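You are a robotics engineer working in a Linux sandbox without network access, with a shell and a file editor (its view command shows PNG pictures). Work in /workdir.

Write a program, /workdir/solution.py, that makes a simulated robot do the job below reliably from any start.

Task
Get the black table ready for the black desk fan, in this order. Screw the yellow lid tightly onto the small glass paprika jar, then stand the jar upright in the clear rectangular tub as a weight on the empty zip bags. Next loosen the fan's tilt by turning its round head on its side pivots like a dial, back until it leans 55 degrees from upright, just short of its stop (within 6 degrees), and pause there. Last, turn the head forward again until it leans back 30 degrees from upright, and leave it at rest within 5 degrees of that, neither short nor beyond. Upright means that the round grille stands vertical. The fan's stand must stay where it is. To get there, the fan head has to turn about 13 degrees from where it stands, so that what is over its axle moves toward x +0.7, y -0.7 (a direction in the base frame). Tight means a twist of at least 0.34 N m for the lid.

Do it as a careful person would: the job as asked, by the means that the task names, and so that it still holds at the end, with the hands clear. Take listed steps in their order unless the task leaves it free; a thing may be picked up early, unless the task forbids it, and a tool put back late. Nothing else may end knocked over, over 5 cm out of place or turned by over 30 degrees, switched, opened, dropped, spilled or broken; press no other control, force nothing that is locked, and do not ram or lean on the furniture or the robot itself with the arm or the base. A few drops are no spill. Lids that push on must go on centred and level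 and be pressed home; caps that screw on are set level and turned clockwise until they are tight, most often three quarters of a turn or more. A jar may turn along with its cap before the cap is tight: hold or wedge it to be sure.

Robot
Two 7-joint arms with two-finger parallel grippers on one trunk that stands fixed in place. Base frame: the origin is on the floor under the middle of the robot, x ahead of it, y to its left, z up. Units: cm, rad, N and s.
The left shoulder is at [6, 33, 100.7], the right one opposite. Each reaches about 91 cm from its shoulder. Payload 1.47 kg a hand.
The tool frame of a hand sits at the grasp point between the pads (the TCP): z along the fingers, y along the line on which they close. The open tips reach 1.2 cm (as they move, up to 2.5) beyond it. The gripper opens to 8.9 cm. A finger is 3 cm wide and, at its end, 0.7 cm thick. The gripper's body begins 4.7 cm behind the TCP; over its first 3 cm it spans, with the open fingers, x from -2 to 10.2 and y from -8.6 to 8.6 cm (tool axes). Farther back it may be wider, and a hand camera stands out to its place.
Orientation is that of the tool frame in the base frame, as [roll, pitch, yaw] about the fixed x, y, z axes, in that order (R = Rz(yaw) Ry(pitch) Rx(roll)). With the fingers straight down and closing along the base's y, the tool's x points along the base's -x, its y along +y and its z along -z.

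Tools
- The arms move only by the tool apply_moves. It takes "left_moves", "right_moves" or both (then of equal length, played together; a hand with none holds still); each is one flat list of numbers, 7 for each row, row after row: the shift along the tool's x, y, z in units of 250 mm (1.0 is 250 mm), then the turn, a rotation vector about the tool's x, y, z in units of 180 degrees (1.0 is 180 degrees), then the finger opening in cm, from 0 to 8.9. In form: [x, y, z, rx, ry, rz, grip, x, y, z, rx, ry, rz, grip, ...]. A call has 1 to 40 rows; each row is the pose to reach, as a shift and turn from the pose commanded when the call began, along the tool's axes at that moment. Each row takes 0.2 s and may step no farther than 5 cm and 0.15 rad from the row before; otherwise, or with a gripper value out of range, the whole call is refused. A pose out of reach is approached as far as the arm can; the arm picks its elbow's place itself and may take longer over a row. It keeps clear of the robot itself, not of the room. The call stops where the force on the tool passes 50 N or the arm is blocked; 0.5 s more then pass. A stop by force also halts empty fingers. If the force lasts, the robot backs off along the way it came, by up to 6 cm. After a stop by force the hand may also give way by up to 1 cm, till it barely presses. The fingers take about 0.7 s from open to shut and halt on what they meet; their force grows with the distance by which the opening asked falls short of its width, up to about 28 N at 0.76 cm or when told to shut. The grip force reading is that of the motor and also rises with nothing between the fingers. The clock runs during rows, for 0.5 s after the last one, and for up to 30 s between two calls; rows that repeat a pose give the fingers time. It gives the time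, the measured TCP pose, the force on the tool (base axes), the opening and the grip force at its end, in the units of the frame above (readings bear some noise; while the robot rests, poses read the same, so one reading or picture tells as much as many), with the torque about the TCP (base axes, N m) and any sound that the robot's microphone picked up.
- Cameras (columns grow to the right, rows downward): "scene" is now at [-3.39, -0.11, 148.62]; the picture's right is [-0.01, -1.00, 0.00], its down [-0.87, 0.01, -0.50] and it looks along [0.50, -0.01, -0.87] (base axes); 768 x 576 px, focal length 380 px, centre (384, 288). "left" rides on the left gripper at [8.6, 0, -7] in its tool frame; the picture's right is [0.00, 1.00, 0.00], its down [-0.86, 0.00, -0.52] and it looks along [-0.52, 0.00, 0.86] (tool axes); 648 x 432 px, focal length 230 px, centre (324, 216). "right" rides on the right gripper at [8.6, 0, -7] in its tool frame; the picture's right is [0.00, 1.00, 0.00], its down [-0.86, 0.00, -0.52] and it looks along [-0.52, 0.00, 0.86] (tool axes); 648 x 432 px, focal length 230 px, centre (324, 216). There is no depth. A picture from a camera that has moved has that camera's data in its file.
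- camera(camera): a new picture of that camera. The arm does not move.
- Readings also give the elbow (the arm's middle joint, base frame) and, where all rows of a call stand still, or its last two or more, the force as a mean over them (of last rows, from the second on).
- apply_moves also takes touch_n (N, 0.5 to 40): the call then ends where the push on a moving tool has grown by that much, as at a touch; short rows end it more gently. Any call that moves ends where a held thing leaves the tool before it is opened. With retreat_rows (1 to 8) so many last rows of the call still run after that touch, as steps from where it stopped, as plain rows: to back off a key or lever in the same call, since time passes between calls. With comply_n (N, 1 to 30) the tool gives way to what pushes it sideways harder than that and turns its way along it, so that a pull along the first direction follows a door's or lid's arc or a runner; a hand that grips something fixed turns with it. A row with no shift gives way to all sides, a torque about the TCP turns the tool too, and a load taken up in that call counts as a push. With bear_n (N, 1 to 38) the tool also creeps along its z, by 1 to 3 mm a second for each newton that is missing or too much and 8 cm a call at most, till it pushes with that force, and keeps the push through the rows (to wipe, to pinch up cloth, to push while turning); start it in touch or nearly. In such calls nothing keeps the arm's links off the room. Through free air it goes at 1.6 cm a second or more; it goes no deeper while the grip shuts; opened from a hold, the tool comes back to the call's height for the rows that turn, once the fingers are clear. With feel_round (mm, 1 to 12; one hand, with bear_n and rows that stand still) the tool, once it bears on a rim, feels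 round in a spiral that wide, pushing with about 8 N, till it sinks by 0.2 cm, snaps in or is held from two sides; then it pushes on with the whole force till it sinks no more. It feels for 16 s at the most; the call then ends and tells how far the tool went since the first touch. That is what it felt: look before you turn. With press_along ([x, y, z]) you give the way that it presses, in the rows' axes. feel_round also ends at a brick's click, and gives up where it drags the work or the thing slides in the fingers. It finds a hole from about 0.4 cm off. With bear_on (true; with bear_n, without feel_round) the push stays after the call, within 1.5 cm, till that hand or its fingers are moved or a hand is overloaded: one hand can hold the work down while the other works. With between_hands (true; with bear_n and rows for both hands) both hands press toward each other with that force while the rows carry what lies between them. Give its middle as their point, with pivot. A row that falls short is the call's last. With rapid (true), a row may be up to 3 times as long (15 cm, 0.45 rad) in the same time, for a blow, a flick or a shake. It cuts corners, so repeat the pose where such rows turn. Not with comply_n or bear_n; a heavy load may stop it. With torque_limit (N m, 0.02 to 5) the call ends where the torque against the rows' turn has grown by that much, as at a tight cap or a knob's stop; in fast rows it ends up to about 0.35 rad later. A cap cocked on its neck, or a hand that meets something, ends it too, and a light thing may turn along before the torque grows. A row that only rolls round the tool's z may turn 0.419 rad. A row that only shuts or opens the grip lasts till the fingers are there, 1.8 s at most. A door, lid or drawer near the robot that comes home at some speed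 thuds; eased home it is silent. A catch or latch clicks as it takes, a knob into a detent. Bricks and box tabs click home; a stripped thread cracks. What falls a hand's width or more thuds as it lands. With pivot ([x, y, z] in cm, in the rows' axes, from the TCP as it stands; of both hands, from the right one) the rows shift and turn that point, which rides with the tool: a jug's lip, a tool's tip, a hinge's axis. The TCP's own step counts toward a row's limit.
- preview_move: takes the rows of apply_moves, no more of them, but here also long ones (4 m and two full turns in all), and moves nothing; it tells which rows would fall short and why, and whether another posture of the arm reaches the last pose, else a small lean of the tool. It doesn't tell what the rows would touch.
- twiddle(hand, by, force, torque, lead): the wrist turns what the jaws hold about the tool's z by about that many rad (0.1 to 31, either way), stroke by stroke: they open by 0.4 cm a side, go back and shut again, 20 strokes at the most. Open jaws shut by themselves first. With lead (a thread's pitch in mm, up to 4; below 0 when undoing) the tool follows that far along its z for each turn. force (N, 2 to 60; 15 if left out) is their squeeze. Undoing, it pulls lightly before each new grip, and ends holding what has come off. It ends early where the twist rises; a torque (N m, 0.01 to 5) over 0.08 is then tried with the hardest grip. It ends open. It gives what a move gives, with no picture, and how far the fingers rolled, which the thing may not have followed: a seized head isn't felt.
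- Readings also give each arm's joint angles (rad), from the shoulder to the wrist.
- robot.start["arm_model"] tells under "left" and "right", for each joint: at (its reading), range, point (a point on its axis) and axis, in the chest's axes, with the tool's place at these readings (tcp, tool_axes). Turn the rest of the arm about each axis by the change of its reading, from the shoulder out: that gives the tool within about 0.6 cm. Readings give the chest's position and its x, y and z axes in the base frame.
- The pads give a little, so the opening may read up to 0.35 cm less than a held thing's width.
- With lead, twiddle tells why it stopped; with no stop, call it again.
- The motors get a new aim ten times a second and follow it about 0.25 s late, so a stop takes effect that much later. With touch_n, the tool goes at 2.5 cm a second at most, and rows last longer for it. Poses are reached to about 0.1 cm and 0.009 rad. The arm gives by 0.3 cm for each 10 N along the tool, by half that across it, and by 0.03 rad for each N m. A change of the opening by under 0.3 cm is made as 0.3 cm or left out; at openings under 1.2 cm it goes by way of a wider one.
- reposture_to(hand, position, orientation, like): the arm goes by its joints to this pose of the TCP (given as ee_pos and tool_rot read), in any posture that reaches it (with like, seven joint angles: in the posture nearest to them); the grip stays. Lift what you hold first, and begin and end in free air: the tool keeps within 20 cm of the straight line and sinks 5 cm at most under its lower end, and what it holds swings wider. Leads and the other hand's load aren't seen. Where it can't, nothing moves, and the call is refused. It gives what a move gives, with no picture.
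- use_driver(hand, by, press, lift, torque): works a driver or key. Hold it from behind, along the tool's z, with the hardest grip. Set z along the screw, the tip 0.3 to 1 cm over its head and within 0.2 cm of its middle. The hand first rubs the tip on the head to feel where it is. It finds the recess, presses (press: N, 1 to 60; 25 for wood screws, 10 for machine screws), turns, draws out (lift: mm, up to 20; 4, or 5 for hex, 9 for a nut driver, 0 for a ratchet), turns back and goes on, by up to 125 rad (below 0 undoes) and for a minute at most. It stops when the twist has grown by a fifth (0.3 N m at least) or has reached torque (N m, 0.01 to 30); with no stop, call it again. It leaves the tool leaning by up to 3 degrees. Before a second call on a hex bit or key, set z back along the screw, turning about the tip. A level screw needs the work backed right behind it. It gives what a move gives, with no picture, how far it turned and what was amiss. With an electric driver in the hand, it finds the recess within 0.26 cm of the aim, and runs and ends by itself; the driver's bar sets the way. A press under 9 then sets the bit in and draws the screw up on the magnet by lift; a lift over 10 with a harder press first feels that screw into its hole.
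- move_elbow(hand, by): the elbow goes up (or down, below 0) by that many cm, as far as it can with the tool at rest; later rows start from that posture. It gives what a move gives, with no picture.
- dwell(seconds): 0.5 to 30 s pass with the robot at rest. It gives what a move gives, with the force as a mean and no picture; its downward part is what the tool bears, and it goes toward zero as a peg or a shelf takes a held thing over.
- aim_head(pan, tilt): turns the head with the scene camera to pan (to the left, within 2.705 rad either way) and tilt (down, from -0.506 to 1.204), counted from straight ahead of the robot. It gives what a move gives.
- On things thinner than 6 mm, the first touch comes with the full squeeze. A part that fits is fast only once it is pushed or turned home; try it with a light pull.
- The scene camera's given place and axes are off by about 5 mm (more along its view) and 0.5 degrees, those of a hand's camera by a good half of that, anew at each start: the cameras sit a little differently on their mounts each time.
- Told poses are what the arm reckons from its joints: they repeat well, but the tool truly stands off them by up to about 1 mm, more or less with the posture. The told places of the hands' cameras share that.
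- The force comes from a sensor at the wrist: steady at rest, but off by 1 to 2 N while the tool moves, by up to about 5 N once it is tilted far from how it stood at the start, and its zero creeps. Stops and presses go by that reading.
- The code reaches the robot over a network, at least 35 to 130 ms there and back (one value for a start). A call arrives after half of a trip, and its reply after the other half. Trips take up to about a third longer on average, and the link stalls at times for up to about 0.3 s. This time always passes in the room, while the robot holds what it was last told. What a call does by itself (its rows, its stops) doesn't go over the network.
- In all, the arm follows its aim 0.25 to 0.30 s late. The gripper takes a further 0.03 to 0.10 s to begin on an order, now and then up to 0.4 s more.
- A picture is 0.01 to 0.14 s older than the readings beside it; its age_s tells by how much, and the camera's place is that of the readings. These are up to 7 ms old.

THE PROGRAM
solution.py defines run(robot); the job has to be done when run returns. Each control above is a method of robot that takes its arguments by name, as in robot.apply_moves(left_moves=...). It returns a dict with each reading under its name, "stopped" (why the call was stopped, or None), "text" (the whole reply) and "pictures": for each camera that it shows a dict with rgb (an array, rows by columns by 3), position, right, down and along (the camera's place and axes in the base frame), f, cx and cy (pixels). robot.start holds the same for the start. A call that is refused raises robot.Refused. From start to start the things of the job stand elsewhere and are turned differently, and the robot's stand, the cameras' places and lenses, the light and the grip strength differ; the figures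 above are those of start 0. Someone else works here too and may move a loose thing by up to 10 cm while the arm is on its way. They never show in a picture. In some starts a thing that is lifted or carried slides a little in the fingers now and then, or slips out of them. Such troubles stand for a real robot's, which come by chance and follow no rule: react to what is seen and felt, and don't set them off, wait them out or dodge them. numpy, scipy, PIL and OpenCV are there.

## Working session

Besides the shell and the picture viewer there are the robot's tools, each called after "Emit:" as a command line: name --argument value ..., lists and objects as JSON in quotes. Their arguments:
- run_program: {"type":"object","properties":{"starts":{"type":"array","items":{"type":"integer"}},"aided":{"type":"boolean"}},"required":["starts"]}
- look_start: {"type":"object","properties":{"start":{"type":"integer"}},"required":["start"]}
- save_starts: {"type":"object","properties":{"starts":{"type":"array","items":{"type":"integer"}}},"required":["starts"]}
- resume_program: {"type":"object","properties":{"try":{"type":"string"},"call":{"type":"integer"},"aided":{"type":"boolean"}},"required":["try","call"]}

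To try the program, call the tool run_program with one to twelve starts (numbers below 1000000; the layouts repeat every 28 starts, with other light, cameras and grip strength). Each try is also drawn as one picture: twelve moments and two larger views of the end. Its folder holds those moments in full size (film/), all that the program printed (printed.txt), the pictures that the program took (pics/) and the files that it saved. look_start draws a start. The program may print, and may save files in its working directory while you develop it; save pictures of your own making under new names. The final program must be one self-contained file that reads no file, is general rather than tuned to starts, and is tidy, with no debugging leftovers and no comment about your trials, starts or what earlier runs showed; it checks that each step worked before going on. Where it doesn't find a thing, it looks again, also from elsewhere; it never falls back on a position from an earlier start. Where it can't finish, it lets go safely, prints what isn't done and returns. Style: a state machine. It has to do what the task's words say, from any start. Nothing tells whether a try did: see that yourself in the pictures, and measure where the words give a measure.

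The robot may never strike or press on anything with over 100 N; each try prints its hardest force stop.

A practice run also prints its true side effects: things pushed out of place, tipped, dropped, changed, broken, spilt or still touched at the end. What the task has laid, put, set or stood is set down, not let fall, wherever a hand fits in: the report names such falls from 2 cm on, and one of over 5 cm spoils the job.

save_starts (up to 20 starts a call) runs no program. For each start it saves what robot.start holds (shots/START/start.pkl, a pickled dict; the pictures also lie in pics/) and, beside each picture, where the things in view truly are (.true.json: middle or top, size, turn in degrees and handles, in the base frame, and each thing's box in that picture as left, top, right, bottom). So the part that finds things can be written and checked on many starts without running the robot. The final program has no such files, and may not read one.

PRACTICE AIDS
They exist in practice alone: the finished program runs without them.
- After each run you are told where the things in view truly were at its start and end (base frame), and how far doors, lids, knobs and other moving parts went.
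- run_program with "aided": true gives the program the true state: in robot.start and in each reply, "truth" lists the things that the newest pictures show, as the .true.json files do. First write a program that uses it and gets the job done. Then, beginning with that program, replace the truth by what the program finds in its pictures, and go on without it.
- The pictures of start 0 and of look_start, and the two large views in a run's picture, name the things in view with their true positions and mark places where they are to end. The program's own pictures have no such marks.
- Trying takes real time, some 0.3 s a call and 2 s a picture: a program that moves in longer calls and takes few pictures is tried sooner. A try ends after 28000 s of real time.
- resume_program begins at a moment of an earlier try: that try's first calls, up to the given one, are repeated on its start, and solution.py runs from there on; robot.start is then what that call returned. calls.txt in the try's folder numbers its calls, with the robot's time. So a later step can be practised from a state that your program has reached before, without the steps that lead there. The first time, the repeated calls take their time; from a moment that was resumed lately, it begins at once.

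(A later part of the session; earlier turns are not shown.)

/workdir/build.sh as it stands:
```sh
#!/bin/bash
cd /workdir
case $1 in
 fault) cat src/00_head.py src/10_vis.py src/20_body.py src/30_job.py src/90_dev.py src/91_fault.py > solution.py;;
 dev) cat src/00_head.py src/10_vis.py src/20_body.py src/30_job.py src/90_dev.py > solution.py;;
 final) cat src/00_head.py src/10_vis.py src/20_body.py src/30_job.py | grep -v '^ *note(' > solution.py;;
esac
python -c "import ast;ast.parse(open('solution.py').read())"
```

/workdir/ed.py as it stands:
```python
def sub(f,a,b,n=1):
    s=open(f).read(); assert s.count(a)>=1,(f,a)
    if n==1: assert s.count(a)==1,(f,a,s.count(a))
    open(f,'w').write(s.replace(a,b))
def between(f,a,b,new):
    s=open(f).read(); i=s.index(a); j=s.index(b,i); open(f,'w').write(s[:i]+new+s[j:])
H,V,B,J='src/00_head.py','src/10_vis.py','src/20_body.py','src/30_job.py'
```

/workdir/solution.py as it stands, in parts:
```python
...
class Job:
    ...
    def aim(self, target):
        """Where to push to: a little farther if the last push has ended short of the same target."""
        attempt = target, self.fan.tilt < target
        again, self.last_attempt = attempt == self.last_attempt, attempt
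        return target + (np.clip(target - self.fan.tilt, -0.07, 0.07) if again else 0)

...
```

View /workdir/runs/031_start130/film.png

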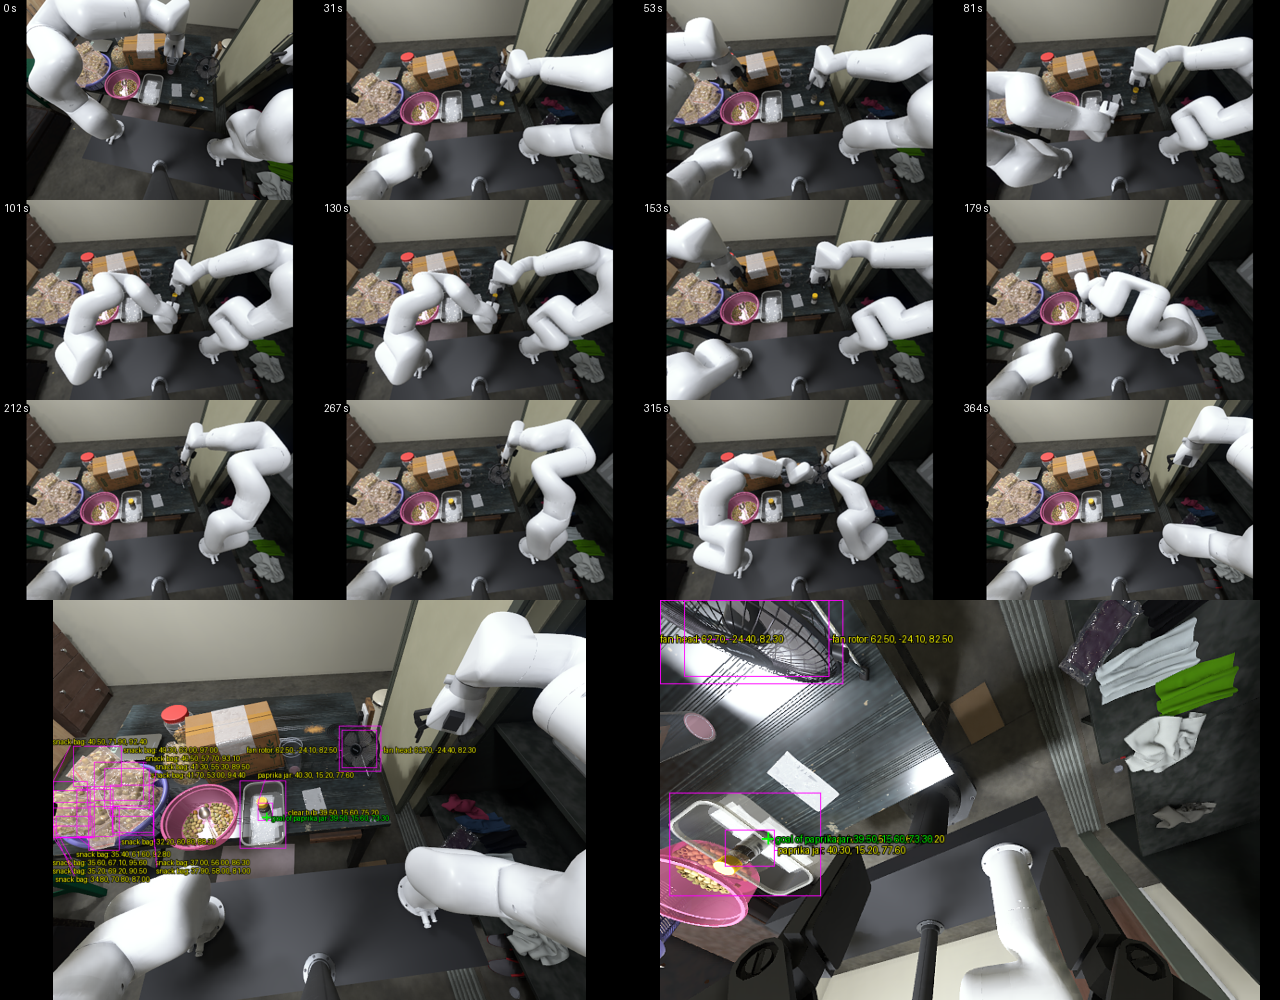

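```bash
cd /workdir && sed -n '/STATE tilt_back/,/STATE pause/p' runs/031_start130/log.txt | grep -v ' pic \|picture_from' | cut -c1-175 | head -70
```

```text
STATE tilt_back
109 move/push_head r  [63.95, -28.17, 105.4] yaw 0.80 F [-0.5, 0.1, -0.6] Mz 0.0 w 0.0  
110 move/push_head r  [65.81, -27.7, 93.39] yaw 0.80 F [0.0, 0.0, -0.3] Mz 0.01 w 0.0  
111 push_head/tilt_back r {'seconds': 0.5} [65.82, -27.7, 93.4] yaw 0.80 F [0.0, -0.1, 0.0] Mz 0.0 w 0.0  
112 push_head/tilt_back r {'touch_n': 2} [65.95, -27.84, 91.83] yaw 0.80 F [0.1, -0.1, 0.7] Mz 0.01 w 0.0  STOP stopped in row 13 (right hand): the force on the tool changed b
   push 41.5 [-0.1  0.  -0.7] 42.0
113 push_head/tilt_back r  [66.11, -27.91, 91.85] yaw 0.80 F [-0.4, 1.2, 3.1] Mz -0.02 w 0.0  
   push 42.2 [ 0.4 -1.3 -3.1] 42.0
114 push_head/tilt_back r  [66.26, -28.0, 91.83] yaw 0.80 F [-3.1, 1.9, 5.9] Mz -0.04 w 0.0  
      T fan head [62.9, -24.3, 82.2] None 42.1
   push 43.1 [ 3.1 -2.  -5.9] 42.1
115 push_head/tilt_back r  [66.38, -28.04, 91.83] yaw 0.80 F [-3.7, 2.8, 8.2] Mz -0.07 w 0.0  
   push 43.7 [ 3.7 -2.9 -8.2] 42.1
116 push_head/tilt_back r  [66.69, -28.26, 91.68] yaw 0.80 F [-0.7, 1.8, 8.9] Mz -0.03 w 0.0  
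      T fan head [62.9, -24.3, 82.2] None 42.8
   push 46.0 [ 0.7 -1.9 -8.9] 42.8
117 push_head/tilt_back r  [66.93, -28.73, 91.31] yaw 0.79 F [1.0, -1.4, 7.1] Mz 0.03 w 0.0  
      T fan head [62.9, -24.3, 82.2] None 42.9
   push 49.9 [-1.   1.3 -7.1] 42.9
118 push_head/tilt_back r  [67.05, -28.84, 91.11] yaw 0.80 F [1.1, -0.8, 7.3] Mz 0.02 w 0.0  
   push 51.5 [-1.1  0.7 -7.3] 42.9
119 push_head/tilt_back r  [67.12, -29.02, 90.93] yaw 0.79 F [0.1, -1.5, 6.8] Mz 0.01 w 0.0  
   push 53.1 [-0.1  1.4 -6.8] 42.9
120 push_head/tilt_back r  [67.15, -29.04, 90.91] yaw 0.80 F [-5.0, -0.2, 10.6] Mz 0.03 w 0.0  
      T fan head [62.9, -24.3, 82.2] None 43.0
   push 53.3 [  5.    0.1 -10.6] 43.0
121 push_head/tilt_back r  [67.3, -29.1, 90.8] yaw 0.80 F [-5.3, 0.4, 12.6] Mz 0.06 w 0.0  
      T fan head [62.9, -24.3, 82.2] None 44.0
   push 54.4 [  5.3  -0.5 -12.6] 44.0
122 push_head/tilt_back r  [67.37, -29.16, 90.7] yaw 0.80 F [-4.3, -0.3, 12.7] Mz 0.05 w 0.0  
      T fan head [62.9, -24.3, 82.2] None 44.9
   push 55.2 [  4.3   0.2 -12.7] 44.9
123 push_head/tilt_back r  [67.2, -29.09, 92.71] yaw 0.79 F [0.0, 0.3, 0.4] Mz 0.0 w 0.0  
124 move/push_head r  [65.17, -29.48, 106.43] yaw 0.79 F [0.1, 0.1, -0.4] Mz 0.01 w 0.0  
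STATE check_fan
   fan [ 62.5  -24.06  -0.77  46.18] 0.48
131 rise/check_fan r  [52.87, -19.76, 102.93] yaw 2.09 F [-0.2, -0.1, -0.2] Mz 0.0 w 8.88  
STATE tilt_back
132 move/push_head r  [64.22, -28.36, 105.13] yaw 0.81 F [0.1, 0.5, 0.0] Mz 0.0 w 0.0  
133 move/push_head r  [65.93, -27.9, 93.17] yaw 0.80 F [-0.2, 0.0, 0.1] Mz 0.01 w 0.0  
134 push_head/tilt_back r {'seconds': 0.5} [65.93, -27.9, 93.16] yaw 0.80 F [-0.2, 0.1, -0.1] Mz 0.0 w 0.0  
135 push_head/tilt_back r {'touch_n': 2} [66.13, -28.03, 91.57] yaw 0.80 F [0.2, 0.1, 0.2] Mz -0.01 w 0.0  STOP stopped in row 13 (right hand): the force on the tool changed b
   push 44.1 [-0.4  0.  -0.3] 44.9
136 push_head/tilt_back r  [66.29, -28.11, 91.55] yaw 0.81 F [-1.1, 0.6, 3.5] Mz -0.02 w 0.0  
   push 45.0 [ 0.9 -0.5 -3.6] 44.9
137 push_head/tilt_back r  [66.45, -28.15, 91.52] yaw 0.80 F [-2.6, 1.3, 5.8] Mz -0.03 w 0.0  
      T fan head [62.9, -24.3, 82.2] None 45.0
   push 45.8 [ 2.4 -1.2 -5.9] 45.0
138 push_head/tilt_back r  [66.54, -28.23, 91.53] yaw 0.80 F [-3.5, 2.3, 8.4] Mz -0.05 w 0.0  
   push 46.3 [ 3.3 -2.2 -8.5] 45.0
139 push_head/tilt_back r  [66.75, -28.32, 91.41] yaw 0.81 F [-4.8, 1.9, 11.2] Mz -0.06 w 0.0  
      T fan head [62.9, -24.3, 82.2] None 45.7
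   push 47.8 [  4.6  -1.8 -11.3] 45.7
140 push_head/tilt_back r  [66.9, -28.45, 91.25] yaw 0.80 F [-3.2, 1.7, 12.3] Mz -0.05 w 0.0  
      T fan head [62.9, -24.3, 82.2] None 47.3
   push 49.4 [  3.   -1.6 -12.4] 47.3
141 push_head/tilt_back r  [67.07, -28.66, 91.01] yaw 0.80 F [-2.4, 1.5, 12.6] Mz -0.03 w 0.0  
      T fan head [62.9, -24.3, 82.2] None 49.7
   push 51.7 [  2.2  -1.4 -12.7] 49.7
142 push_head/tilt_back r  [67.23, -28.81, 90.75] yaw 0.81 F [-2.8, 1.4, 12.1] Mz -0.04 w 0.0  
      T fan head [62.9, -24.3, 82.1] None 51.9
   push 53.8 [  2.6  -1.3 -12.2] 51.9
143 push_head/tilt_back r  [67.31, -28.88, 90.6] yaw 0.81 F [-2.5, 1.1, 12.6] Mz -0.02 w 0.0  
      T fan head [62.9, -24.3, 82.1] None 53.0
   push 55.0 [  2.3  -1.  -12.7] 53.0
144 push_head/tilt_back r  [67.49, -29.04, 90.33] yaw 0.80 F [-2.3, 1.2, 12.3] Mz -0.03 w 0.0  
      T fan head [62.9, -24.2, 82.1] None 55.2
   push 57.3 [  2.1  -1.1 -12.4] 55.2
145 push_head/tilt_back r  [67.58, -29.2, 90.12] yaw 0.81 F [-1.0, 0.5, 12.0] Mz -0.03 w 0.0  
      T fan head [62.9, -24.2, 82.1] None 57.1
```

```bash
cd /workdir && python - <<'EOF'
from ed import *
sub(J,'np.clip(target - self.fan.tilt, -0.07, 0.07)','np.clip(target - self.fan.tilt, -0.05, 0.05)')
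EOF
./build.sh final && grep -c 'note\|truth' solution.py; awk 'length>120' solution.py | wc -l; grep -n '#' solution.py | grep -v -- '-----' | cut -c1-140; md5sum solution.py
```

```text
0
0
17:# The things of the job.
24:# What is asked.
28:# The robot.
204:        # The way that edges run, as a doubled angle, so that clutter sums to nothing.
251:    arcs: list     # radius, height, first and last angle from the side that faces the eye
252:    wall: list     # radius and height along its side
253:    yellow: list   # distance toward the eye and height of spots that are yellow
311:# Radius, distance before the axle and number of points of the grille's rim, wire ring and hub.
553:# The left hand turns by these poses from pointing down to pointing sideways, as it takes the jar.
556:# Sets of looks at the table, taken in turn: x and y looked at, direction, distance, yaw.
562:# Heights of the grasps over the foot of what is taken.
590:        self.capped = False     # the lid sits on the jar, tight or not
591:        self.turned = 0.0       # how far it has been screwed on
592:        self.rest = None        # a pose in which the right hand can set down what it carries
593:        self.lid_depth = None   # how the lid looked in the fingers when it was taken
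594:        self.side = 0.0         # the way that the left hand points when it holds the jar
595:        self.barred_sides = []  # ways in which it has turned out not to reach
596:        self.trail = []         # the poses by which it has come in, to go back by
597:        self.last_attempt = None  # the tilt that the last push at the fan aimed for, and from which side
907:            # The jar slips in the left hand, so the table has to help to hold it.
f1b307fbe245fcaeebb71f0c5acd2cbc  solution.py
```

Emit:
run_program --starts '[200]' --aided false

```text
start 200: the program ran to its end; ended at 301 s after 170 calls; force stops 0; side effects: none; picture: runs/032_start200/film.png
truly, at the start (base frame, cm): paprika jar middle [56.0, -5.1, 77.0], turned 140.0 degrees; clear tub middle [39.5, 15.6, 75.2], turned -89.0 degrees; fan head middle [62.9, -24.3, 82.2], turned to 42.0 degrees (shut 0.0, open 60.0); zip bag middle [39.0, 15.5, 72.6]; zip bag middle [36.4, 15.0, 72.5]; zip bag middle [39.5, 16.8, 72.7]; box front flap middle [66.2, 25.1, 92.7], turned to -0.0 degrees (shut 0.0, open 170.0); zip bag middle [34.5, 16.6, 72.6]; zip bag middle [34.4, 16.2, 72.4]; clear cup middle [62.7, 3.6, 79.5], turned -90.0 degrees; zip bag middle [43.3, 17.1, 72.5]; zip bag middle [44.0, 17.4, 72.4]; zip bag middle [45.4, -3.7, 72.1]; glove pack middle [68.3, 25.2, 92.2], its own corners [[59.0, 29.7, 86.6], [62.0, 17.1, 86.6], [81.7, 21.7, 93.1], [78.8, 34.4, 93.1]], 84% lying open; lid middle [40.0, -23.0, 72.9], turned -90.0 degrees; macaroni puff middle [38.6, 28.6, 73.1], turned 69.0 degrees
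truly, at the end (base frame, cm): paprika jar middle [40.2, 16.9, 77.6], turned -119.0 degrees; clear tub middle [39.5, 15.6, 75.2], turned -89.0 degrees; fan head middle [63.0, -24.4, 82.3], turned to 30.2 degrees (shut 0.0, open 60.0); snack bag middle [35.4, 61.6, 92.8], turned -65.0 degrees; snack bag middle [41.7, 53.0, 94.4], turned 88.0 degrees; snack bag middle [32.2, 60.8, 88.3], turned 90.0 degrees; snack bag middle [41.3, 55.3, 89.5], turned -34.0 degrees; snack bag middle [37.0, 56.0, 86.3], turned 144.0 degrees; snack bag middle [46.5, 57.7, 93.1], turned -115.0 degrees; snack bag middle [49.3, 63.0, 97.0], turned 47.0 degrees; fan rotor middle [62.7, -24.1, 82.5], turned to -0.0 degrees (shut 0.0, open 360.0); snack bag middle [37.9, 58.0, 81.0], turned 40.0 degrees; snack bag middle [43.9, 61.5, 84.6], turned -153.0 degrees; snack bag middle [50.3, 67.9, 93.9], turned -26.0 degrees; snack bag middle [50.1, 64.3, 89.7], turned -10.0 degrees; snack bag middle [46.6, 53.9, 82.3], turned -120.0 degrees
truly, parts that move: fan head turns from 0 (shut) to 60 (open) degrees: 42 at the start, 30.2 to 54.5 on the way, 30.2 at the end; box front flap turns from 0 (shut) to 170 (open) degrees: -0 at the start, -0 to -0 on the way, -0 at the end; fan rotor turns from 0 (shut) to 360 (open) degrees: -0 at the start, -0 to -0 on the way, -0 at the end; fan switch slides from 0 (shut) to 14 (open) mm: 0 at the start, 0 to 0 on the way, 0 at the end
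All done.
```

Emit:
run_program --starts '[201,202,203,204,205,206,207,208,209,210,211,212]' --aided false

```text
start 201: the program ran to its end; ended at 400 s after 215 calls; force stops 0; side effects: none; picture: runs/033_start201/film.png
truly, at the start (base frame, cm): paprika jar middle [48.6, -23.2, 77.0], turned -31.0 degrees; clear tub middle [43.0, 17.0, 75.2], turned -91.0 degrees; fan head middle [62.9, -19.3, 82.2], turned to 42.0 degrees (shut 0.0, open 60.0); lid middle [40.0, -18.0, 72.9], turned -90.0 degrees; fan rotor middle [62.7, -19.1, 82.5], turned to -0.0 degrees (shut 0.0, open 360.0); box front flap middle [66.2, 30.1, 92.7], turned to -0.0 degrees (shut 0.0, open 170.0); clear cup middle [62.7, 8.6, 79.5], turned -90.0 degrees; zip bag middle [39.9, 16.5, 72.5]; zip bag middle [42.6, 16.9, 72.6]; zip bag middle [38.1, 18.2, 72.6]; zip bag middle [38.0, 17.8, 72.4]; zip bag middle [45.4, 1.3, 72.1]; zip bag middle [43.1, 18.2, 72.7]; glove pack middle [68.3, 30.2, 92.2], its own corners [[59.0, 34.7, 86.6], [62.0, 22.1, 86.6], [81.7, 26.7, 93.1], [78.8, 39.4, 93.1]], 84% lying open; zip bag middle [46.9, 18.4, 72.5]; zip bag middle [47.7, 18.6, 72.4]
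truly, at the end (base frame, cm): paprika jar middle [42.3, 16.7, 77.6], turned -169.0 degrees; clear tub middle [43.0, 17.0, 75.2], turned -91.0 degrees; fan head middle [62.8, -19.3, 82.3], turned to 28.5 degrees (shut 0.0, open 60.0); snack bag middle [41.7, 58.0, 94.4], turned 88.0 degrees; snack bag middle [35.4, 66.6, 92.8], turned -65.0 degrees; snack bag middle [35.6, 72.1, 95.6], turned -20.0 degrees; snack bag middle [32.2, 65.8, 88.3], turned 90.0 degrees; snack bag middle [41.3, 60.3, 89.5], turned -34.0 degrees; snack bag middle [37.0, 61.0, 86.3], turned 144.0 degrees; snack bag middle [46.5, 62.7, 93.1], turned -115.0 degrees; snack bag middle [35.2, 74.2, 90.5], turned -82.0 degrees; snack bag middle [49.3, 68.0, 97.0], turned 47.0 degrees; snack bag middle [37.9, 63.0, 81.0], turned 40.0 degrees; snack bag middle [40.5, 76.9, 92.4], turned 40.0 degrees; fan rotor middle [62.5, -19.1, 82.5], turned to 0.0 degrees (shut 0.0, open 360.0); snack bag middle [34.8, 75.8, 87.0], turned -14.0 degrees
truly, parts that move: fan head turns from 0 (shut) to 60 (open) degrees: 42 at the start, 28.5 to 54.8 on the way, 28.5 at the end; fan rotor turns from 0 (shut) to 360 (open) degrees: -0 at the start, -0 to -0 on the way, 0 at the end; box front flap turns from 0 (shut) to 170 (open) degrees: -0 at the start, -0 to -0 on the way, -0 at the end; fan switch slides from 0 (shut) to 14 (open) mm: 0 at the start, 0 to 0 on the way, 0 at the end
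carry_jar: the jar has slid in the fingers
All done.

start 202: the program ran to its end; ended at 364 s after 196 calls; force stops 0; side effects: none; picture: runs/033_start202/film.png
truly, at the start (base frame, cm): paprika jar middle [37.2, -9.2, 77.0], turned 138.0 degrees; clear tub middle [39.5, 20.6, 75.2], turned -89.0 degrees; fan head middle [62.9, -19.3, 82.2], turned to 42.0 degrees (shut 0.0, open 60.0); fan rotor middle [62.7, -19.1, 82.5], turned to -0.0 degrees (shut 0.0, open 360.0); zip bag middle [45.4, 1.3, 72.1]; lid middle [40.0, -18.0, 72.9], turned -90.0 degrees
truly, at the end (base frame, cm): paprika jar middle [39.2, 19.9, 77.6], turned 138.0 degrees; clear tub middle [39.5, 20.6, 75.2], turned -89.0 degrees; fan head middle [62.7, -19.4, 82.3], turned to 29.4 degrees (shut 0.0, open 60.0); snack bag middle [41.7, 58.0, 94.4], turned 88.0 degrees; snack bag middle [35.4, 66.6, 92.8], turned -65.0 degrees; snack bag middle [35.6, 72.1, 95.6], turned -20.0 degrees; snack bag middle [32.2, 65.8, 88.3], turned 90.0 degrees; snack bag middle [41.3, 60.3, 89.5], turned -34.0 degrees; snack bag middle [37.0, 61.0, 86.3], turned 144.0 degrees; snack bag middle [46.5, 62.7, 93.1], turned -115.0 degrees; snack bag middle [35.2, 74.2, 90.5], turned -82.0 degrees; snack bag middle [49.3, 68.0, 97.0], turned 47.0 degrees; snack bag middle [37.9, 63.0, 81.0], turned 40.0 degrees; snack bag middle [40.5, 76.9, 92.4], turned 40.0 degrees; fan rotor middle [62.4, -19.1, 82.5], turned to -0.0 degrees (shut 0.0, open 360.0); snack bag middle [34.8, 75.8, 87.0], turned -14.0 degrees
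truly, parts that move: fan head turns from 0 (shut) to 60 (open) degrees: 42 at the start, 29.4 to 54.2 on the way, 29.4 at the end; fan rotor turns from 0 (shut) to 360 (open) degrees: -0 at the start, -0.1 to -0 on the way, -0 at the end; box front flap turns from 0 (shut) to 170 (open) degrees: -0 at the start, -0 to -0 on the way, -0 at the end; fan switch slides from 0 (shut) to 14 (open) mm: 0 at the start, 0 to 0 on the way, 0 at the end
All done.

start 203: the program ran to its end; ended at 352 s after 188 calls; force stops 0; side effects: none; picture: runs/033_start203/film.png
truly, at the start (base frame, cm): paprika jar middle [42.1, -27.1, 77.0], turned -129.0 degrees; clear tub middle [34.5, 15.6, 75.2], turned -89.0 degrees; fan head middle [57.9, -24.3, 82.2], turned to 42.0 degrees (shut 0.0, open 60.0); clear cup middle [57.7, 3.6, 79.5], turned -90.0 degrees; zip bag middle [40.4, -3.7, 72.1]; fan rotor middle [57.7, -24.1, 82.5], turned to -0.0 degrees (shut 0.0, open 360.0); box front flap middle [61.2, 25.1, 92.7], turned to -0.0 degrees (shut 0.0, open 170.0); zip bag middle [34.0, 15.5, 72.6]; glove pack middle [63.3, 25.3, 92.2], its own corners [[54.0, 29.7, 86.6], [56.9, 17.1, 86.6], [76.7, 21.7, 93.1], [73.7, 34.4, 93.1]], 84% lying open; lid middle [35.0, -23.0, 72.9], turned -90.0 degrees; zip bag middle [31.4, 15.0, 72.5]; zip bag middle [38.2, 17.1, 72.5]; zip bag middle [34.5, 16.8, 72.7]; zip bag middle [39.0, 17.4, 72.4]; zip bag middle [29.4, 16.2, 72.4]; zip bag middle [29.5, 16.6, 72.6]
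truly, at the end (base frame, cm): paprika jar middle [34.4, 15.1, 77.6], turned 105.0 degrees; clear tub middle [34.5, 15.6, 75.2], turned -89.0 degrees; fan head middle [58.0, -24.3, 82.3], turned to 29.7 degrees (shut 0.0, open 60.0); snack bag middle [36.6, 53.0, 94.4], turned 88.0 degrees; snack bag middle [30.4, 61.6, 92.8], turned -65.0 degrees; snack bag middle [30.6, 67.1, 95.6], turned -20.0 degrees; snack bag middle [36.3, 55.3, 89.5], turned -34.0 degrees; snack bag middle [27.1, 60.8, 88.3], turned 90.0 degrees; snack bag middle [41.5, 57.7, 93.1], turned -115.0 degrees; snack bag middle [32.0, 56.0, 86.3], turned 144.0 degrees; snack bag middle [44.3, 63.1, 97.0], turned 47.0 degrees; snack bag middle [30.2, 69.2, 90.5], turned -82.0 degrees; snack bag middle [35.5, 71.9, 92.4], turned 40.0 degrees; fan rotor middle [57.7, -24.0, 82.5], turned to 0.0 degrees (shut 0.0, open 360.0); snack bag middle [45.3, 67.9, 93.9], turned -26.0 degrees; snack bag middle [29.8, 70.8, 87.0], turned -14.0 degrees
truly, parts that move: fan head turns from 0 (shut) to 60 (open) degrees: 42 at the start, 29.7 to 55.6 on the way, 29.7 at the end; fan rotor turns from 0 (shut) to 360 (open) degrees: -0 at the start, -0 to -0 on the way, 0 at the end; box front flap turns from 0 (shut) to 170 (open) degrees: -0 at the start, -0 to -0 on the way, -0 at the end; box back flap turns from 0 (shut) to 170 (open) degrees: -0 at the start, -0 to -0 on the way, -0 at the end; fan switch slides from 0 (shut) to 14 (open) mm: 0 at the start, 0 to 0 on the way, 0 at the end
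carry_jar: the right hand was stopped: stopped in row 5 (right hand): the held thing left the tool; the commanded pose is now the measured one
All done.

start 204: the program ran to its end; ended at 311 s after 170 calls; force stops 0; side effects: none; picture: runs/033_start204/film.png
truly, at the start (base frame, cm): paprika jar middle [36.3, -6.2, 77.0], turned 149.0 degrees; clear tub middle [39.5, 25.6, 75.2], turned -89.0 degrees; fan head middle [62.9, -14.3, 82.2], turned to 42.0 degrees (shut 0.0, open 60.0); zip bag middle [45.4, 6.3, 72.1]; fan rotor middle [62.7, -14.1, 82.5], turned to -0.0 degrees (shut 0.0, open 360.0); clear cup middle [62.7, 13.6, 79.5], turned -90.0 degrees; zip bag middle [39.0, 25.5, 72.6]; zip bag middle [36.4, 25.0, 72.5]; zip bag middle [34.4, 26.2, 72.4]; zip bag middle [34.5, 26.6, 72.6]; zip bag middle [39.5, 26.8, 72.7]; zip bag middle [43.3, 27.1, 72.5]; zip bag middle [44.0, 27.4, 72.4]; box front flap middle [66.2, 35.1, 92.7], turned to -0.0 degrees (shut 0.0, open 170.0); lid middle [40.0, -13.0, 72.9], turned -90.0 degrees; glove pack middle [68.3, 35.2, 92.2], its own corners [[59.0, 39.7, 86.6], [62.0, 27.1, 86.6], [81.7, 31.7, 93.1], [78.8, 44.4, 93.1]], 84% lying open
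truly, at the end (base frame, cm): paprika jar middle [39.8, 25.6, 77.6], turned 137.0 degrees; clear tub middle [39.5, 25.6, 75.2], turned -89.0 degrees; fan head middle [63.0, -14.4, 82.3], turned to 29.2 degrees (shut 0.0, open 60.0); snack bag middle [41.7, 63.0, 94.4], turned 88.0 degrees; snack bag middle [41.3, 65.3, 89.5], turned -34.0 degrees; snack bag middle [37.0, 66.0, 86.3], turned 144.0 degrees; snack bag middle [46.5, 67.7, 93.1], turned -115.0 degrees; snack bag middle [37.9, 68.0, 81.0], turned 40.0 degrees; snack bag middle [46.6, 63.9, 82.3], turned -120.0 degrees; pink bowl middle [38.8, 47.0, 76.4], turned -90.0 degrees; fan rotor middle [62.7, -14.1, 82.5], turned to -0.0 degrees (shut 0.0, open 360.0); macaroni puff middle [32.3, 51.4, 73.2], turned -11.0 degrees; macaroni puff middle [32.0, 48.4, 73.1], turned -79.0 degrees; macaroni puff middle [32.3, 49.9, 73.1], turned 83.0 degrees; macaroni puff middle [32.9, 52.8, 73.1], turned -103.0 degrees; macaroni puff middle [33.9, 50.9, 73.2], turned 49.0 degrees
truly, parts that move: fan head turns from 0 (shut) to 60 (open) degrees: 42 at the start, 29.2 to 54.7 on the way, 29.2 at the end; fan rotor turns from 0 (shut) to 360 (open) degrees: -0 at the start, -0 to -0 on the way, -0 at the end; box front flap turns from 0 (shut) to 170 (open) degrees: -0 at the start, -0 to -0 on the way, -0 at the end; fan switch slides from 0 (shut) to 14 (open) mm: 0 at the start, 0 to 0 on the way, -0 at the end
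All done.

start 205: the program ran to its end; ended at 335 s after 175 calls; force stops 0; side effects: none; picture: runs/033_start205/film.png
truly, at the start (base frame, cm): paprika jar middle [43.4, -28.3, 77.0], turned 81.0 degrees; clear tub middle [34.5, 15.6, 75.2], turned -89.0 degrees; fan head middle [57.9, -24.3, 82.2], turned to 42.0 degrees (shut 0.0, open 60.0); clear cup middle [57.7, 3.6, 79.5], turned -90.0 degrees; box front flap middle [61.2, 25.1, 92.7], turned to -0.0 degrees (shut 0.0, open 170.0); fan rotor middle [57.7, -24.1, 82.5], turned to -0.0 degrees (shut 0.0, open 360.0); zip bag middle [40.4, -3.7, 72.1]; glove pack middle [63.3, 25.3, 92.2], its own corners [[54.0, 29.7, 86.6], [56.9, 17.1, 86.6], [76.7, 21.7, 93.1], [73.7, 34.4, 93.1]], 84% lying open; lid middle [35.0, -23.0, 72.9], turned -90.0 degrees; zip bag middle [34.0, 15.5, 72.6]; zip bag middle [38.2, 17.1, 72.5]; zip bag middle [34.5, 16.8, 72.7]; zip bag middle [31.4, 15.0, 72.5]; zip bag middle [39.0, 17.4, 72.4]; zip bag middle [29.5, 16.6, 72.6]; zip bag middle [29.4, 16.2, 72.4]
truly, at the end (base frame, cm): paprika jar middle [33.4, 15.1, 77.6], turned -65.0 degrees; clear tub middle [34.5, 15.6, 75.2], turned -89.0 degrees; fan head middle [57.9, -24.3, 82.3], turned to 31.6 degrees (shut 0.0, open 60.0); snack bag middle [36.6, 53.0, 94.4], turned 88.0 degrees; snack bag middle [30.4, 61.6, 92.8], turned -65.0 degrees; snack bag middle [30.6, 67.1, 95.6], turned -20.0 degrees; snack bag middle [36.3, 55.3, 89.5], turned -34.0 degrees; snack bag middle [27.1, 60.8, 88.3], turned 90.0 degrees; snack bag middle [41.5, 57.7, 93.1], turned -115.0 degrees; snack bag middle [32.0, 56.0, 86.3], turned 144.0 degrees; snack bag middle [44.3, 63.1, 97.0], turned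 47.0 degrees; snack bag middle [35.5, 71.9, 92.4], turned 40.0 degrees; fan rotor middle [57.7, -24.1, 82.5], turned to -0.0 degrees (shut 0.0, open 360.0); snack bag middle [45.3, 67.9, 93.9], turned -26.0 degrees; snack bag middle [29.8, 70.8, 87.0], turned -14.0 degrees; snack bag middle [38.9, 61.5, 84.6], turned -153.0 degrees
truly, parts that move: fan head turns from 0 (shut) to 60 (open) degrees: 42 at the start, 31.6 to 54.2 on the way, 31.6 at the end; box front flap turns from 0 (shut) to 170 (open) degrees: -0 at the start, -0 to -0 on the way, -0 at the end; fan rotor turns from 0 (shut) to 360 (open) degrees: -0 at the start, -0 to -0 on the way, -0 at the end; fan switch slides from 0 (shut) to 14 (open) mm: 0 at the start, 0 to 0 on the way, 0 at the end; box back flap turns from 0 (shut) to 170 (open) degrees: -0 at the start, -0 to -0 on the way, -0 at the end
All done.

start 206: the program ran to its end; ended at 357 s after 191 calls; force stops 0; side effects: none; picture: runs/033_start206/film.png
truly, at the start (base frame, cm): paprika jar middle [37.8, -23.7, 77.0], turned 93.0 degrees; clear tub middle [39.5, 20.6, 75.2], turned -89.0 degrees; fan head middle [62.9, -19.3, 82.2], turned to 42.0 degrees (shut 0.0, open 60.0); zip bag middle [45.4, 1.3, 72.1]; clear cup middle [62.7, 8.6, 79.5], turned -90.0 degrees; zip bag middle [39.0, 20.5, 72.6]; zip bag middle [36.4, 20.0, 72.5]; zip bag middle [39.5, 21.8, 72.7]; zip bag middle [34.4, 21.2, 72.4]; zip bag middle [34.5, 21.6, 72.6]; zip bag middle [43.3, 22.1, 72.5]; zip bag middle [44.0, 22.4, 72.4]; fan rotor middle [62.7, -19.1, 82.5], turned to -0.0 degrees (shut 0.0, open 360.0); lid middle [40.0, -18.0, 72.9], turned -90.0 degrees; box front flap middle [66.2, 30.1, 92.7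], turned to -0.0 degrees (shut 0.0, open 170.0); glove pack middle [68.3, 30.2, 92.2], its own corners [[59.0, 34.7, 86.6], [62.0, 22.1, 86.6], [81.7, 26.7, 93.1], [78.8, 39.4, 93.1]], 84% lying open
truly, at the end (base frame, cm): paprika jar middle [39.4, 20.8, 77.6], turned 107.0 degrees; clear tub middle [39.5, 20.6, 75.2], turned -89.0 degrees; fan head middle [63.2, -19.5, 82.3], turned to 31.4 degrees (shut 0.0, open 60.0); snack bag middle [41.7, 58.0, 94.4], turned 88.0 degrees; snack bag middle [35.4, 66.6, 92.8], turned -65.0 degrees; snack bag middle [35.6, 72.1, 95.6], turned -20.0 degrees; snack bag middle [32.2, 65.8, 88.3], turned 90.0 degrees; snack bag middle [41.3, 60.3, 89.5], turned -34.0 degrees; snack bag middle [37.0, 61.0, 86.3], turned 144.0 degrees; snack bag middle [46.5, 62.7, 93.1], turned -115.0 degrees; snack bag middle [35.2, 74.2, 90.5], turned -82.0 degrees; snack bag middle [49.3, 68.0, 97.0], turned 47.0 degrees; snack bag middle [37.9, 63.0, 81.0], turned 40.0 degrees; snack bag middle [40.5, 76.9, 92.4], turned 40.0 degrees; snack bag middle [34.8, 75.8, 87.0], turned -14.0 degrees; fan rotor middle [62.9, -19.3, 82.5], turned to -0.0 degrees (shut 0.0, open 360.0)
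truly, parts that move: fan head turns from 0 (shut) to 60 (open) degrees: 42 at the start, 31.4 to 54.3 on the way, 31.4 at the end; fan rotor turns from 0 (shut) to 360 (open) degrees: -0 at the start, -0.1 to -0 on the way, -0 at the end; box front flap turns from 0 (shut) to 170 (open) degrees: -0 at the start, -0 to -0 on the way, -0 at the end; fan switch slides from 0 (shut) to 14 (open) mm: 0 at the start, 0 to 0 on the way, 0 at the end
carry_jar: the jar has slid in the fingers
All done.

start 207: the program ran to its end; ended at 321 s after 176 calls; force stops 0; side effects: none; picture: runs/033_start207/film.png
truly, at the start (base frame, cm): paprika jar middle [39.9, -16.7, 77.0], turned -1.0 degrees; clear tub middle [39.5, 15.6, 75.2], turned -89.0 degrees; fan head middle [62.9, -24.3, 82.2], turned to 42.0 degrees (shut 0.0, open 60.0); fan rotor middle [62.7, -24.1, 82.5], turned to -0.0 degrees (shut 0.0, open 360.0); lid middle [40.0, -23.0, 72.9], turned -90.0 degrees; clear cup middle [62.7, 3.6, 79.5], turned -90.0 degrees; zip bag middle [45.4, -3.7, 72.1]; box front flap middle [66.2, 25.1, 92.7], turned to -0.0 degrees (shut 0.0, open 170.0); zip bag middle [39.0, 15.5, 72.6]; zip bag middle [36.4, 15.0, 72.5]; glove pack middle [68.3, 25.2, 92.2], its own corners [[59.0, 29.7, 86.6], [62.0, 17.1, 86.6], [81.7, 21.7, 93.1], [78.8, 34.4, 93.1]], 84% lying open; zip bag middle [39.5, 16.8, 72.7]; zip bag middle [34.5, 16.6, 72.6]; zip bag middle [34.4, 16.2, 72.4]; zip bag middle [43.3, 17.1, 72.5]; zip bag middle [44.0, 17.4, 72.4]
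truly, at the end (base frame, cm): paprika jar middle [39.2, 16.1, 77.6], turned 0.0 degrees; clear tub middle [39.5, 15.6, 75.2], turned -89.0 degrees; fan head middle [62.9, -24.4, 82.3], turned to 30.2 degrees (shut 0.0, open 60.0); snack bag middle [35.4, 61.6, 92.8], turned -65.0 degrees; snack bag middle [41.7, 53.0, 94.4], turned 88.0 degrees; snack bag middle [35.6, 67.1, 95.6], turned -20.0 degrees; snack bag middle [32.2, 60.8, 88.3], turned 90.0 degrees; snack bag middle [41.3, 55.3, 89.5], turned -34.0 degrees; snack bag middle [37.0, 56.0, 86.3], turned 144.0 degrees; snack bag middle [46.5, 57.7, 93.1], turned -115.0 degrees; snack bag middle [35.2, 69.2, 90.5], turned -82.0 degrees; snack bag middle [49.3, 63.0, 97.0], turned 47.0 degrees; snack bag middle [40.5, 71.9, 92.4], turned 40.0 degrees; snack bag middle [34.8, 70.8, 87.0], turned -14.0 degrees; fan rotor middle [62.7, -24.1, 82.5], turned to -0.0 degrees (shut 0.0, open 360.0); snack bag middle [37.9, 58.0, 81.0], turned 40.0 degrees
truly, parts that move: fan head turns from 0 (shut) to 60 (open) degrees: 42 at the start, 30.2 to 54.7 on the way, 30.2 at the end; fan rotor turns from 0 (shut) to 360 (open) degrees: -0 at the start, -0 to -0 on the way, -0 at the end; box front flap turns from 0 (shut) to 170 (open) degrees: -0 at the start, -0 to -0 on the way, -0 at the end; fan switch slides from 0 (shut) to 14 (open) mm: 0 at the start, 0 to 0 on the way, 0 at the end
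All done.

start 208: the program ran to its end; ended at 322 s after 170 calls; force stops 0; side effects: none; picture: runs/033_start208/film.png
truly, at the start (base frame, cm): paprika jar middle [40.6, -10.5, 77.0], turned -67.0 degrees; clear tub middle [41.1, 15.4, 75.2], turned 99.0 degrees; fan head middle [62.9, -19.3, 82.2], turned to 42.0 degrees (shut 0.0, open 60.0); lid middle [40.0, -18.0, 72.9], turned -90.0 degrees; fan rotor middle [62.7, -19.1, 82.5], turned to -0.0 degrees (shut 0.0, open 360.0); zip bag middle [36.8, 13.1, 72.4]; zip bag middle [37.6, 13.4, 72.5]; zip bag middle [41.2, 14.2, 72.7]; zip bag middle [45.4, 1.3, 72.1]; zip bag middle [41.6, 15.6, 72.6]
truly, at the end (base frame, cm): paprika jar middle [39.7, 15.3, 77.6], turned -55.0 degrees; clear tub middle [41.1, 15.4, 75.2], turned 99.0 degrees; fan head middle [63.0, -19.4, 82.3], turned to 30.1 degrees (shut 0.0, open 60.0); snack bag middle [41.7, 58.0, 94.4], turned 88.0 degrees; snack bag middle [32.2, 65.8, 88.3], turned 90.0 degrees; snack bag middle [41.3, 60.3, 89.5], turned -34.0 degrees; snack bag middle [37.0, 61.0, 86.3], turned 144.0 degrees; snack bag middle [46.5, 62.7, 93.1], turned -115.0 degrees; snack bag middle [49.3, 68.0, 97.0], turned 47.0 degrees; snack bag middle [37.9, 63.0, 81.0], turned 40.0 degrees; fan rotor middle [62.7, -19.1, 82.5], turned to 0.0 degrees (shut 0.0, open 360.0); snack bag middle [43.9, 66.5, 84.6], turned -153.0 degrees; snack bag middle [46.6, 58.9, 82.3], turned -120.0 degrees; snack bag middle [50.1, 69.3, 89.7], turned -10.0 degrees; macaroni puff middle [32.3, 46.4, 73.2], turned -11.0 degrees; macaroni puff middle [32.9, 47.8, 73.1], turned -103.0 degrees
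truly, parts that move: fan head turns from 0 (shut) to 60 (open) degrees: 42 at the start, 30.1 to 55.3 on the way, 30.1 at the end; fan rotor turns from 0 (shut) to 360 (open) degrees: -0 at the start, -0 to -0 on the way, 0 at the end; box front flap turns from 0 (shut) to 170 (open) degrees: -0 at the start, -0 to -0 on the way, -0 at the end; fan switch slides from 0 (shut) to 14 (open) mm: 0 at the start, 0 to 0 on the way, 0 at the end
All done.

start 209: the program ran to its end; ended at 307 s after 168 calls; force stops 0; side effects: none; picture: runs/033_start209/film.png
truly, at the start (base frame, cm): paprika jar middle [37.3, -25.7, 77.0], turned 3.0 degrees; clear tub middle [39.5, 20.6, 75.2], turned -89.0 degrees; fan head middle [62.9, -19.3, 82.2], turned to 42.0 degrees (shut 0.0, open 60.0); zip bag middle [45.4, 1.3, 72.1]; clear cup middle [62.7, 8.6, 79.5], turned -90.0 degrees; zip bag middle [39.0, 20.5, 72.6]; fan rotor middle [62.7, -19.1, 82.5], turned to -0.0 degrees (shut 0.0, open 360.0); zip bag middle [36.4, 20.0, 72.5]; zip bag middle [39.5, 21.8, 72.7]; zip bag middle [34.4, 21.2, 72.4]; zip bag middle [34.5, 21.6, 72.6]; zip bag middle [43.2, 22.1, 72.5]; lid middle [40.0, -18.0, 72.9], turned -90.0 degrees; zip bag middle [44.0, 22.4, 72.4]; box front flap middle [66.2, 30.1, 92.7], turned to -0.0 degrees (shut 0.0, open 170.0); glove pack middle [68.3, 30.3, 92.2], its own corners [[59.0, 34.7, 86.6], [61.9, 22.1, 86.6], [81.7, 26.7, 93.1], [78.7, 39.4, 93.1]], 84% lying open
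truly, at the end (base frame, cm): paprika jar middle [38.3, 20.8, 77.6], turned 23.0 degrees; clear tub middle [39.5, 20.6, 75.2], turned -89.0 degrees; fan head middle [62.9, -19.3, 82.3], turned to 31.9 degrees (shut 0.0, open 60.0); snack bag middle [41.6, 58.0, 94.4], turned 88.0 degrees; snack bag middle [35.4, 66.6, 92.8], turned -65.0 degrees; snack bag middle [35.6, 72.1, 95.6], turned -20.0 degrees; snack bag middle [32.1, 65.8, 88.3], turned 90.0 degrees; snack bag middle [41.3, 60.3, 89.5], turned -34.0 degrees; snack bag middle [37.0, 61.0, 86.3], turned 144.0 degrees; snack bag middle [46.5, 62.7, 93.1], turned -115.0 degrees; snack bag middle [35.2, 74.2, 90.5], turned -82.0 degrees; snack bag middle [49.3, 68.1, 97.0], turned 47.0 degrees; snack bag middle [37.9, 63.0, 81.0], turned 40.0 degrees; snack bag middle [40.5, 76.9, 92.4], turned 40.0 degrees; snack bag middle [34.8, 75.8, 87.0], turned -14.0 degrees; fan rotor middle [62.7, -19.1, 82.5], turned to -0.0 degrees (shut 0.0, open 360.0)
truly, parts that move: fan head turns from 0 (shut) to 60 (open) degrees: 42 at the start, 31.9 to 54.4 on the way, 31.9 at the end; fan rotor turns from 0 (shut) to 360 (open) degrees: -0 at the start, -0.1 to -0 on the way, -0 at the end; box front flap turns from 0 (shut) to 170 (open) degrees: -0 at the start, -0 to -0 on the way, -0 at the end; fan switch slides from 0 (shut) to 14 (open) mm: 0 at the start, 0 to 0 on the way, 0 at the end
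All done.

start 210: the program ran to its end; ended at 308 s after 171 calls; force stops 0; side effects: none; picture: runs/033_start210/film.png
truly, at the start (base frame, cm): paprika jar middle [46.3, -10.9, 77.0], turned 112.0 degrees; clear tub middle [46.2, 17.2, 75.2], turned 78.0 degrees; fan head middle [67.9, -19.3, 82.2], turned to 42.0 degrees (shut 0.0, open 60.0); lid middle [45.0, -18.0, 72.9], turned -90.0 degrees; fan rotor middle [67.7, -19.1, 82.5], turned to -0.0 degrees (shut 0.0, open 360.0); zip bag middle [41.3, 16.5, 72.4]; zip bag middle [42.2, 16.6, 72.5]; zip bag middle [45.9, 16.0, 72.7]; zip bag middle [50.4, 1.3, 72.1]; zip bag middle [46.7, 17.2, 72.6]; zip bag middle [50.8, 15.1, 72.6]; zip bag middle [49.3, 17.1, 72.5]; zip bag middle [51.0, 15.5, 72.4]; clear cup middle [67.7, 8.6, 79.5], turned -90.0 degrees; box front flap middle [71.2, 30.1, 92.7], turned to -0.0 degrees (shut 0.0, open 170.0); desk fan middle [70.7, -22.1, 77.7], turned -136.0 degrees
truly, at the end (base frame, cm): paprika jar middle [45.4, 17.7, 77.6], turned 106.0 degrees; clear tub middle [46.2, 17.2, 75.2], turned 78.0 degrees; fan head middle [67.7, -19.3, 82.3], turned to 28.9 degrees (shut 0.0, open 60.0); snack bag middle [40.4, 66.6, 92.8], turned -65.0 degrees; snack bag middle [46.7, 58.0, 94.4], turned 88.0 degrees; snack bag middle [37.2, 65.8, 88.3], turned 90.0 degrees; snack bag middle [46.3, 60.3, 89.5], turned -34.0 degrees; snack bag middle [42.0, 61.0, 86.3], turned 144.0 degrees; snack bag middle [51.5, 62.7, 93.1], turned -115.0 degrees; snack bag middle [54.3, 68.0, 97.0], turned 47.0 degrees; snack bag middle [42.9, 63.0, 81.0], turned 40.0 degrees; fan rotor middle [67.4, -19.0, 82.5], turned to 0.0 degrees (shut 0.0, open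 360.0); snack bag middle [48.9, 66.5, 84.6], turned -153.0 degrees; snack bag middle [51.6, 58.9, 82.3], turned -120.0 degrees; macaroni puff middle [37.3, 46.4, 73.2], turned -11.0 degrees; macaroni puff middle [37.9, 47.8, 73.1], turned -103.0 degrees
truly, parts that move: fan head turns from 0 (shut) to 60 (open) degrees: 42 at the start, 28.9 to 54.8 on the way, 28.9 at the end; fan rotor turns from 0 (shut) to 360 (open) degrees: -0 at the start, -0 to -0 on the way, 0 at the end; box front flap turns from 0 (shut) to 170 (open) degrees: -0 at the start, -0 to -0 on the way, -0 at the end; fan switch slides from 0 (shut) to 14 (open) mm: 0 at the start, 0 to 0 on the way, -0 at the end
All done.

start 211: the program ran to its end; ended at 322 s after 171 calls; force stops 0; side effects: none; picture: runs/033_start211/film.png
truly, at the start (base frame, cm): paprika jar middle [39.5, -2.4, 77.0], turned 93.0 degrees; clear tub middle [39.5, 25.6, 75.2], turned -89.0 degrees; fan head middle [62.9, -14.3, 82.2], turned to 42.0 degrees (shut 0.0, open 60.0); clear cup middle [62.7, 13.6, 79.5], turned -90.0 degrees; fan rotor middle [62.7, -14.1, 82.5], turned to -0.0 degrees (shut 0.0, open 360.0); zip bag middle [45.4, 6.3, 72.1]; lid middle [40.0, -13.0, 72.9], turned -90.0 degrees; box front flap middle [66.2, 35.1, 92.7], turned to -0.0 degrees (shut 0.0, open 170.0); zip bag middle [39.0, 25.5, 72.6]; zip bag middle [36.4, 25.0, 72.5]
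truly, at the end (base frame, cm): paprika jar middle [38.6, 25.6, 77.6], turned 80.0 degrees; clear tub middle [39.5, 25.6, 75.2], turned -89.0 degrees; fan head middle [62.9, -14.3, 82.3], turned to 29.0 degrees (shut 0.0, open 60.0); snack bag middle [41.7, 63.0, 94.4], turned 88.0 degrees; snack bag middle [35.4, 71.6, 92.8], turned -65.0 degrees; snack bag middle [41.3, 65.3, 89.5], turned -34.0 degrees; snack bag middle [32.2, 70.8, 88.3], turned 90.0 degrees; snack bag middle [35.6, 77.1, 95.6], turned -20.0 degrees; snack bag middle [37.0, 66.0, 86.3], turned 144.0 degrees; snack bag middle [46.5, 67.7, 93.1], turned -115.0 degrees; snack bag middle [49.3, 73.0, 97.0], turned 47.0 degrees; snack bag middle [35.2, 79.2, 90.5], turned -82.0 degrees; snack bag middle [37.9, 68.0, 81.0], turned 40.0 degrees; snack bag middle [46.6, 63.9, 82.3], turned -120.0 degrees; pink bowl middle [38.8, 47.0, 76.4], turned -90.0 degrees; fan rotor middle [62.6, -14.0, 82.5], turned to -0.0 degrees (shut 0.0, open 360.0)
truly, parts that move: fan head turns from 0 (shut) to 60 (open) degrees: 42 at the start, 29 to 55.3 on the way, 29 at the end; fan rotor turns from 0 (shut) to 360 (open) degrees: -0 at the start, -0 to -0 on the way, -0 at the end; box front flap turns from 0 (shut) to 170 (open) degrees: -0 at the start, -0 to -0 on the way, -0 at the end; fan switch slides from 0 (shut) to 14 (open) mm: 0 at the start, 0 to 0 on the way, 0 at the end
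All done.

start 212: the program ran to its end; ended at 348 s after 188 calls; force stops 0; side effects: none; picture: runs/033_start212/film.png
truly, at the start (base frame, cm): paprika jar middle [47.2, -18.4, 77.0], turned -58.0 degrees; clear tub middle [39.5, 25.6, 75.2], turned -89.0 degrees; fan head middle [62.9, -14.3, 82.2], turned to 42.0 degrees (shut 0.0, open 60.0); clear cup middle [62.7, 13.6, 79.5], turned -90.0 degrees; zip bag middle [45.4, 6.3, 72.1]; box front flap middle [66.2, 35.1, 92.7], turned to -0.0 degrees (shut 0.0, open 170.0); zip bag middle [39.0, 25.5, 72.6]; fan rotor middle [62.7, -14.1, 82.5], turned to -0.0 degrees (shut 0.0, open 360.0); zip bag middle [43.3, 27.1, 72.5]; zip bag middle [44.0, 27.4, 72.4]; zip bag middle [39.5, 26.8, 72.7]; zip bag middle [36.4, 25.0, 72.5]; glove pack middle [68.3, 35.2, 92.2], its own corners [[59.0, 39.7, 86.6], [62.0, 27.1, 86.6], [81.7, 31.7, 93.1], [78.8, 44.4, 93.1]], 84% lying open; zip bag middle [34.4, 26.2, 72.4]; zip bag middle [34.5, 26.6, 72.6]; lid middle [40.0, -13.0, 72.9], turned -90.0 degrees
truly, at the end (base frame, cm): paprika jar middle [39.2, 25.6, 77.6], turned 138.0 degrees; clear tub middle [39.5, 25.6, 75.2], turned -89.0 degrees; fan head middle [62.8, -14.3, 82.3], turned to 30.5 degrees (shut 0.0, open 60.0); snack bag middle [41.7, 63.0, 94.4], turned 88.0 degrees; snack bag middle [41.3, 65.3, 89.5], turned -34.0 degrees; snack bag middle [37.0, 66.0, 86.3], turned 144.0 degrees; snack bag middle [46.5, 67.7, 93.1], turned -115.0 degrees; snack bag middle [37.9, 68.0, 81.0], turned 40.0 degrees; snack bag middle [46.6, 63.9, 82.3], turned -120.0 degrees; pink bowl middle [38.8, 47.0, 76.4], turned -90.0 degrees; fan rotor middle [62.5, -14.0, 82.5],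 turned to 0.1 degrees (shut 0.0, open 360.0); macaroni puff middle [32.3, 51.4, 73.2], turned -11.0 degrees; macaroni puff middle [32.0, 48.4, 73.1], turned -79.0 degrees; macaroni puff middle [32.3, 49.9, 73.1], turned 83.0 degrees; macaroni puff middle [32.9, 52.8, 73.1], turned -103.0 degrees; macaroni puff middle [33.9, 50.9, 73.2], turned 49.0 degrees
truly, parts that move: fan head turns from 0 (shut) to 60 (open) degrees: 42 at the start, 30.5 to 54.9 on the way, 30.5 at the end; box front flap turns from 0 (shut) to 170 (open) degrees: -0 at the start, -0 to -0 on the way, -0 at the end; fan rotor turns from 0 (shut) to 360 (open) degrees: -0 at the start, -0 to 0.1 on the way, 0.1 at the end; fan switch slides from 0 (shut) to 14 (open) mm: 0 at the start, 0 to 0 on the way, 0 at the end
All done.
```

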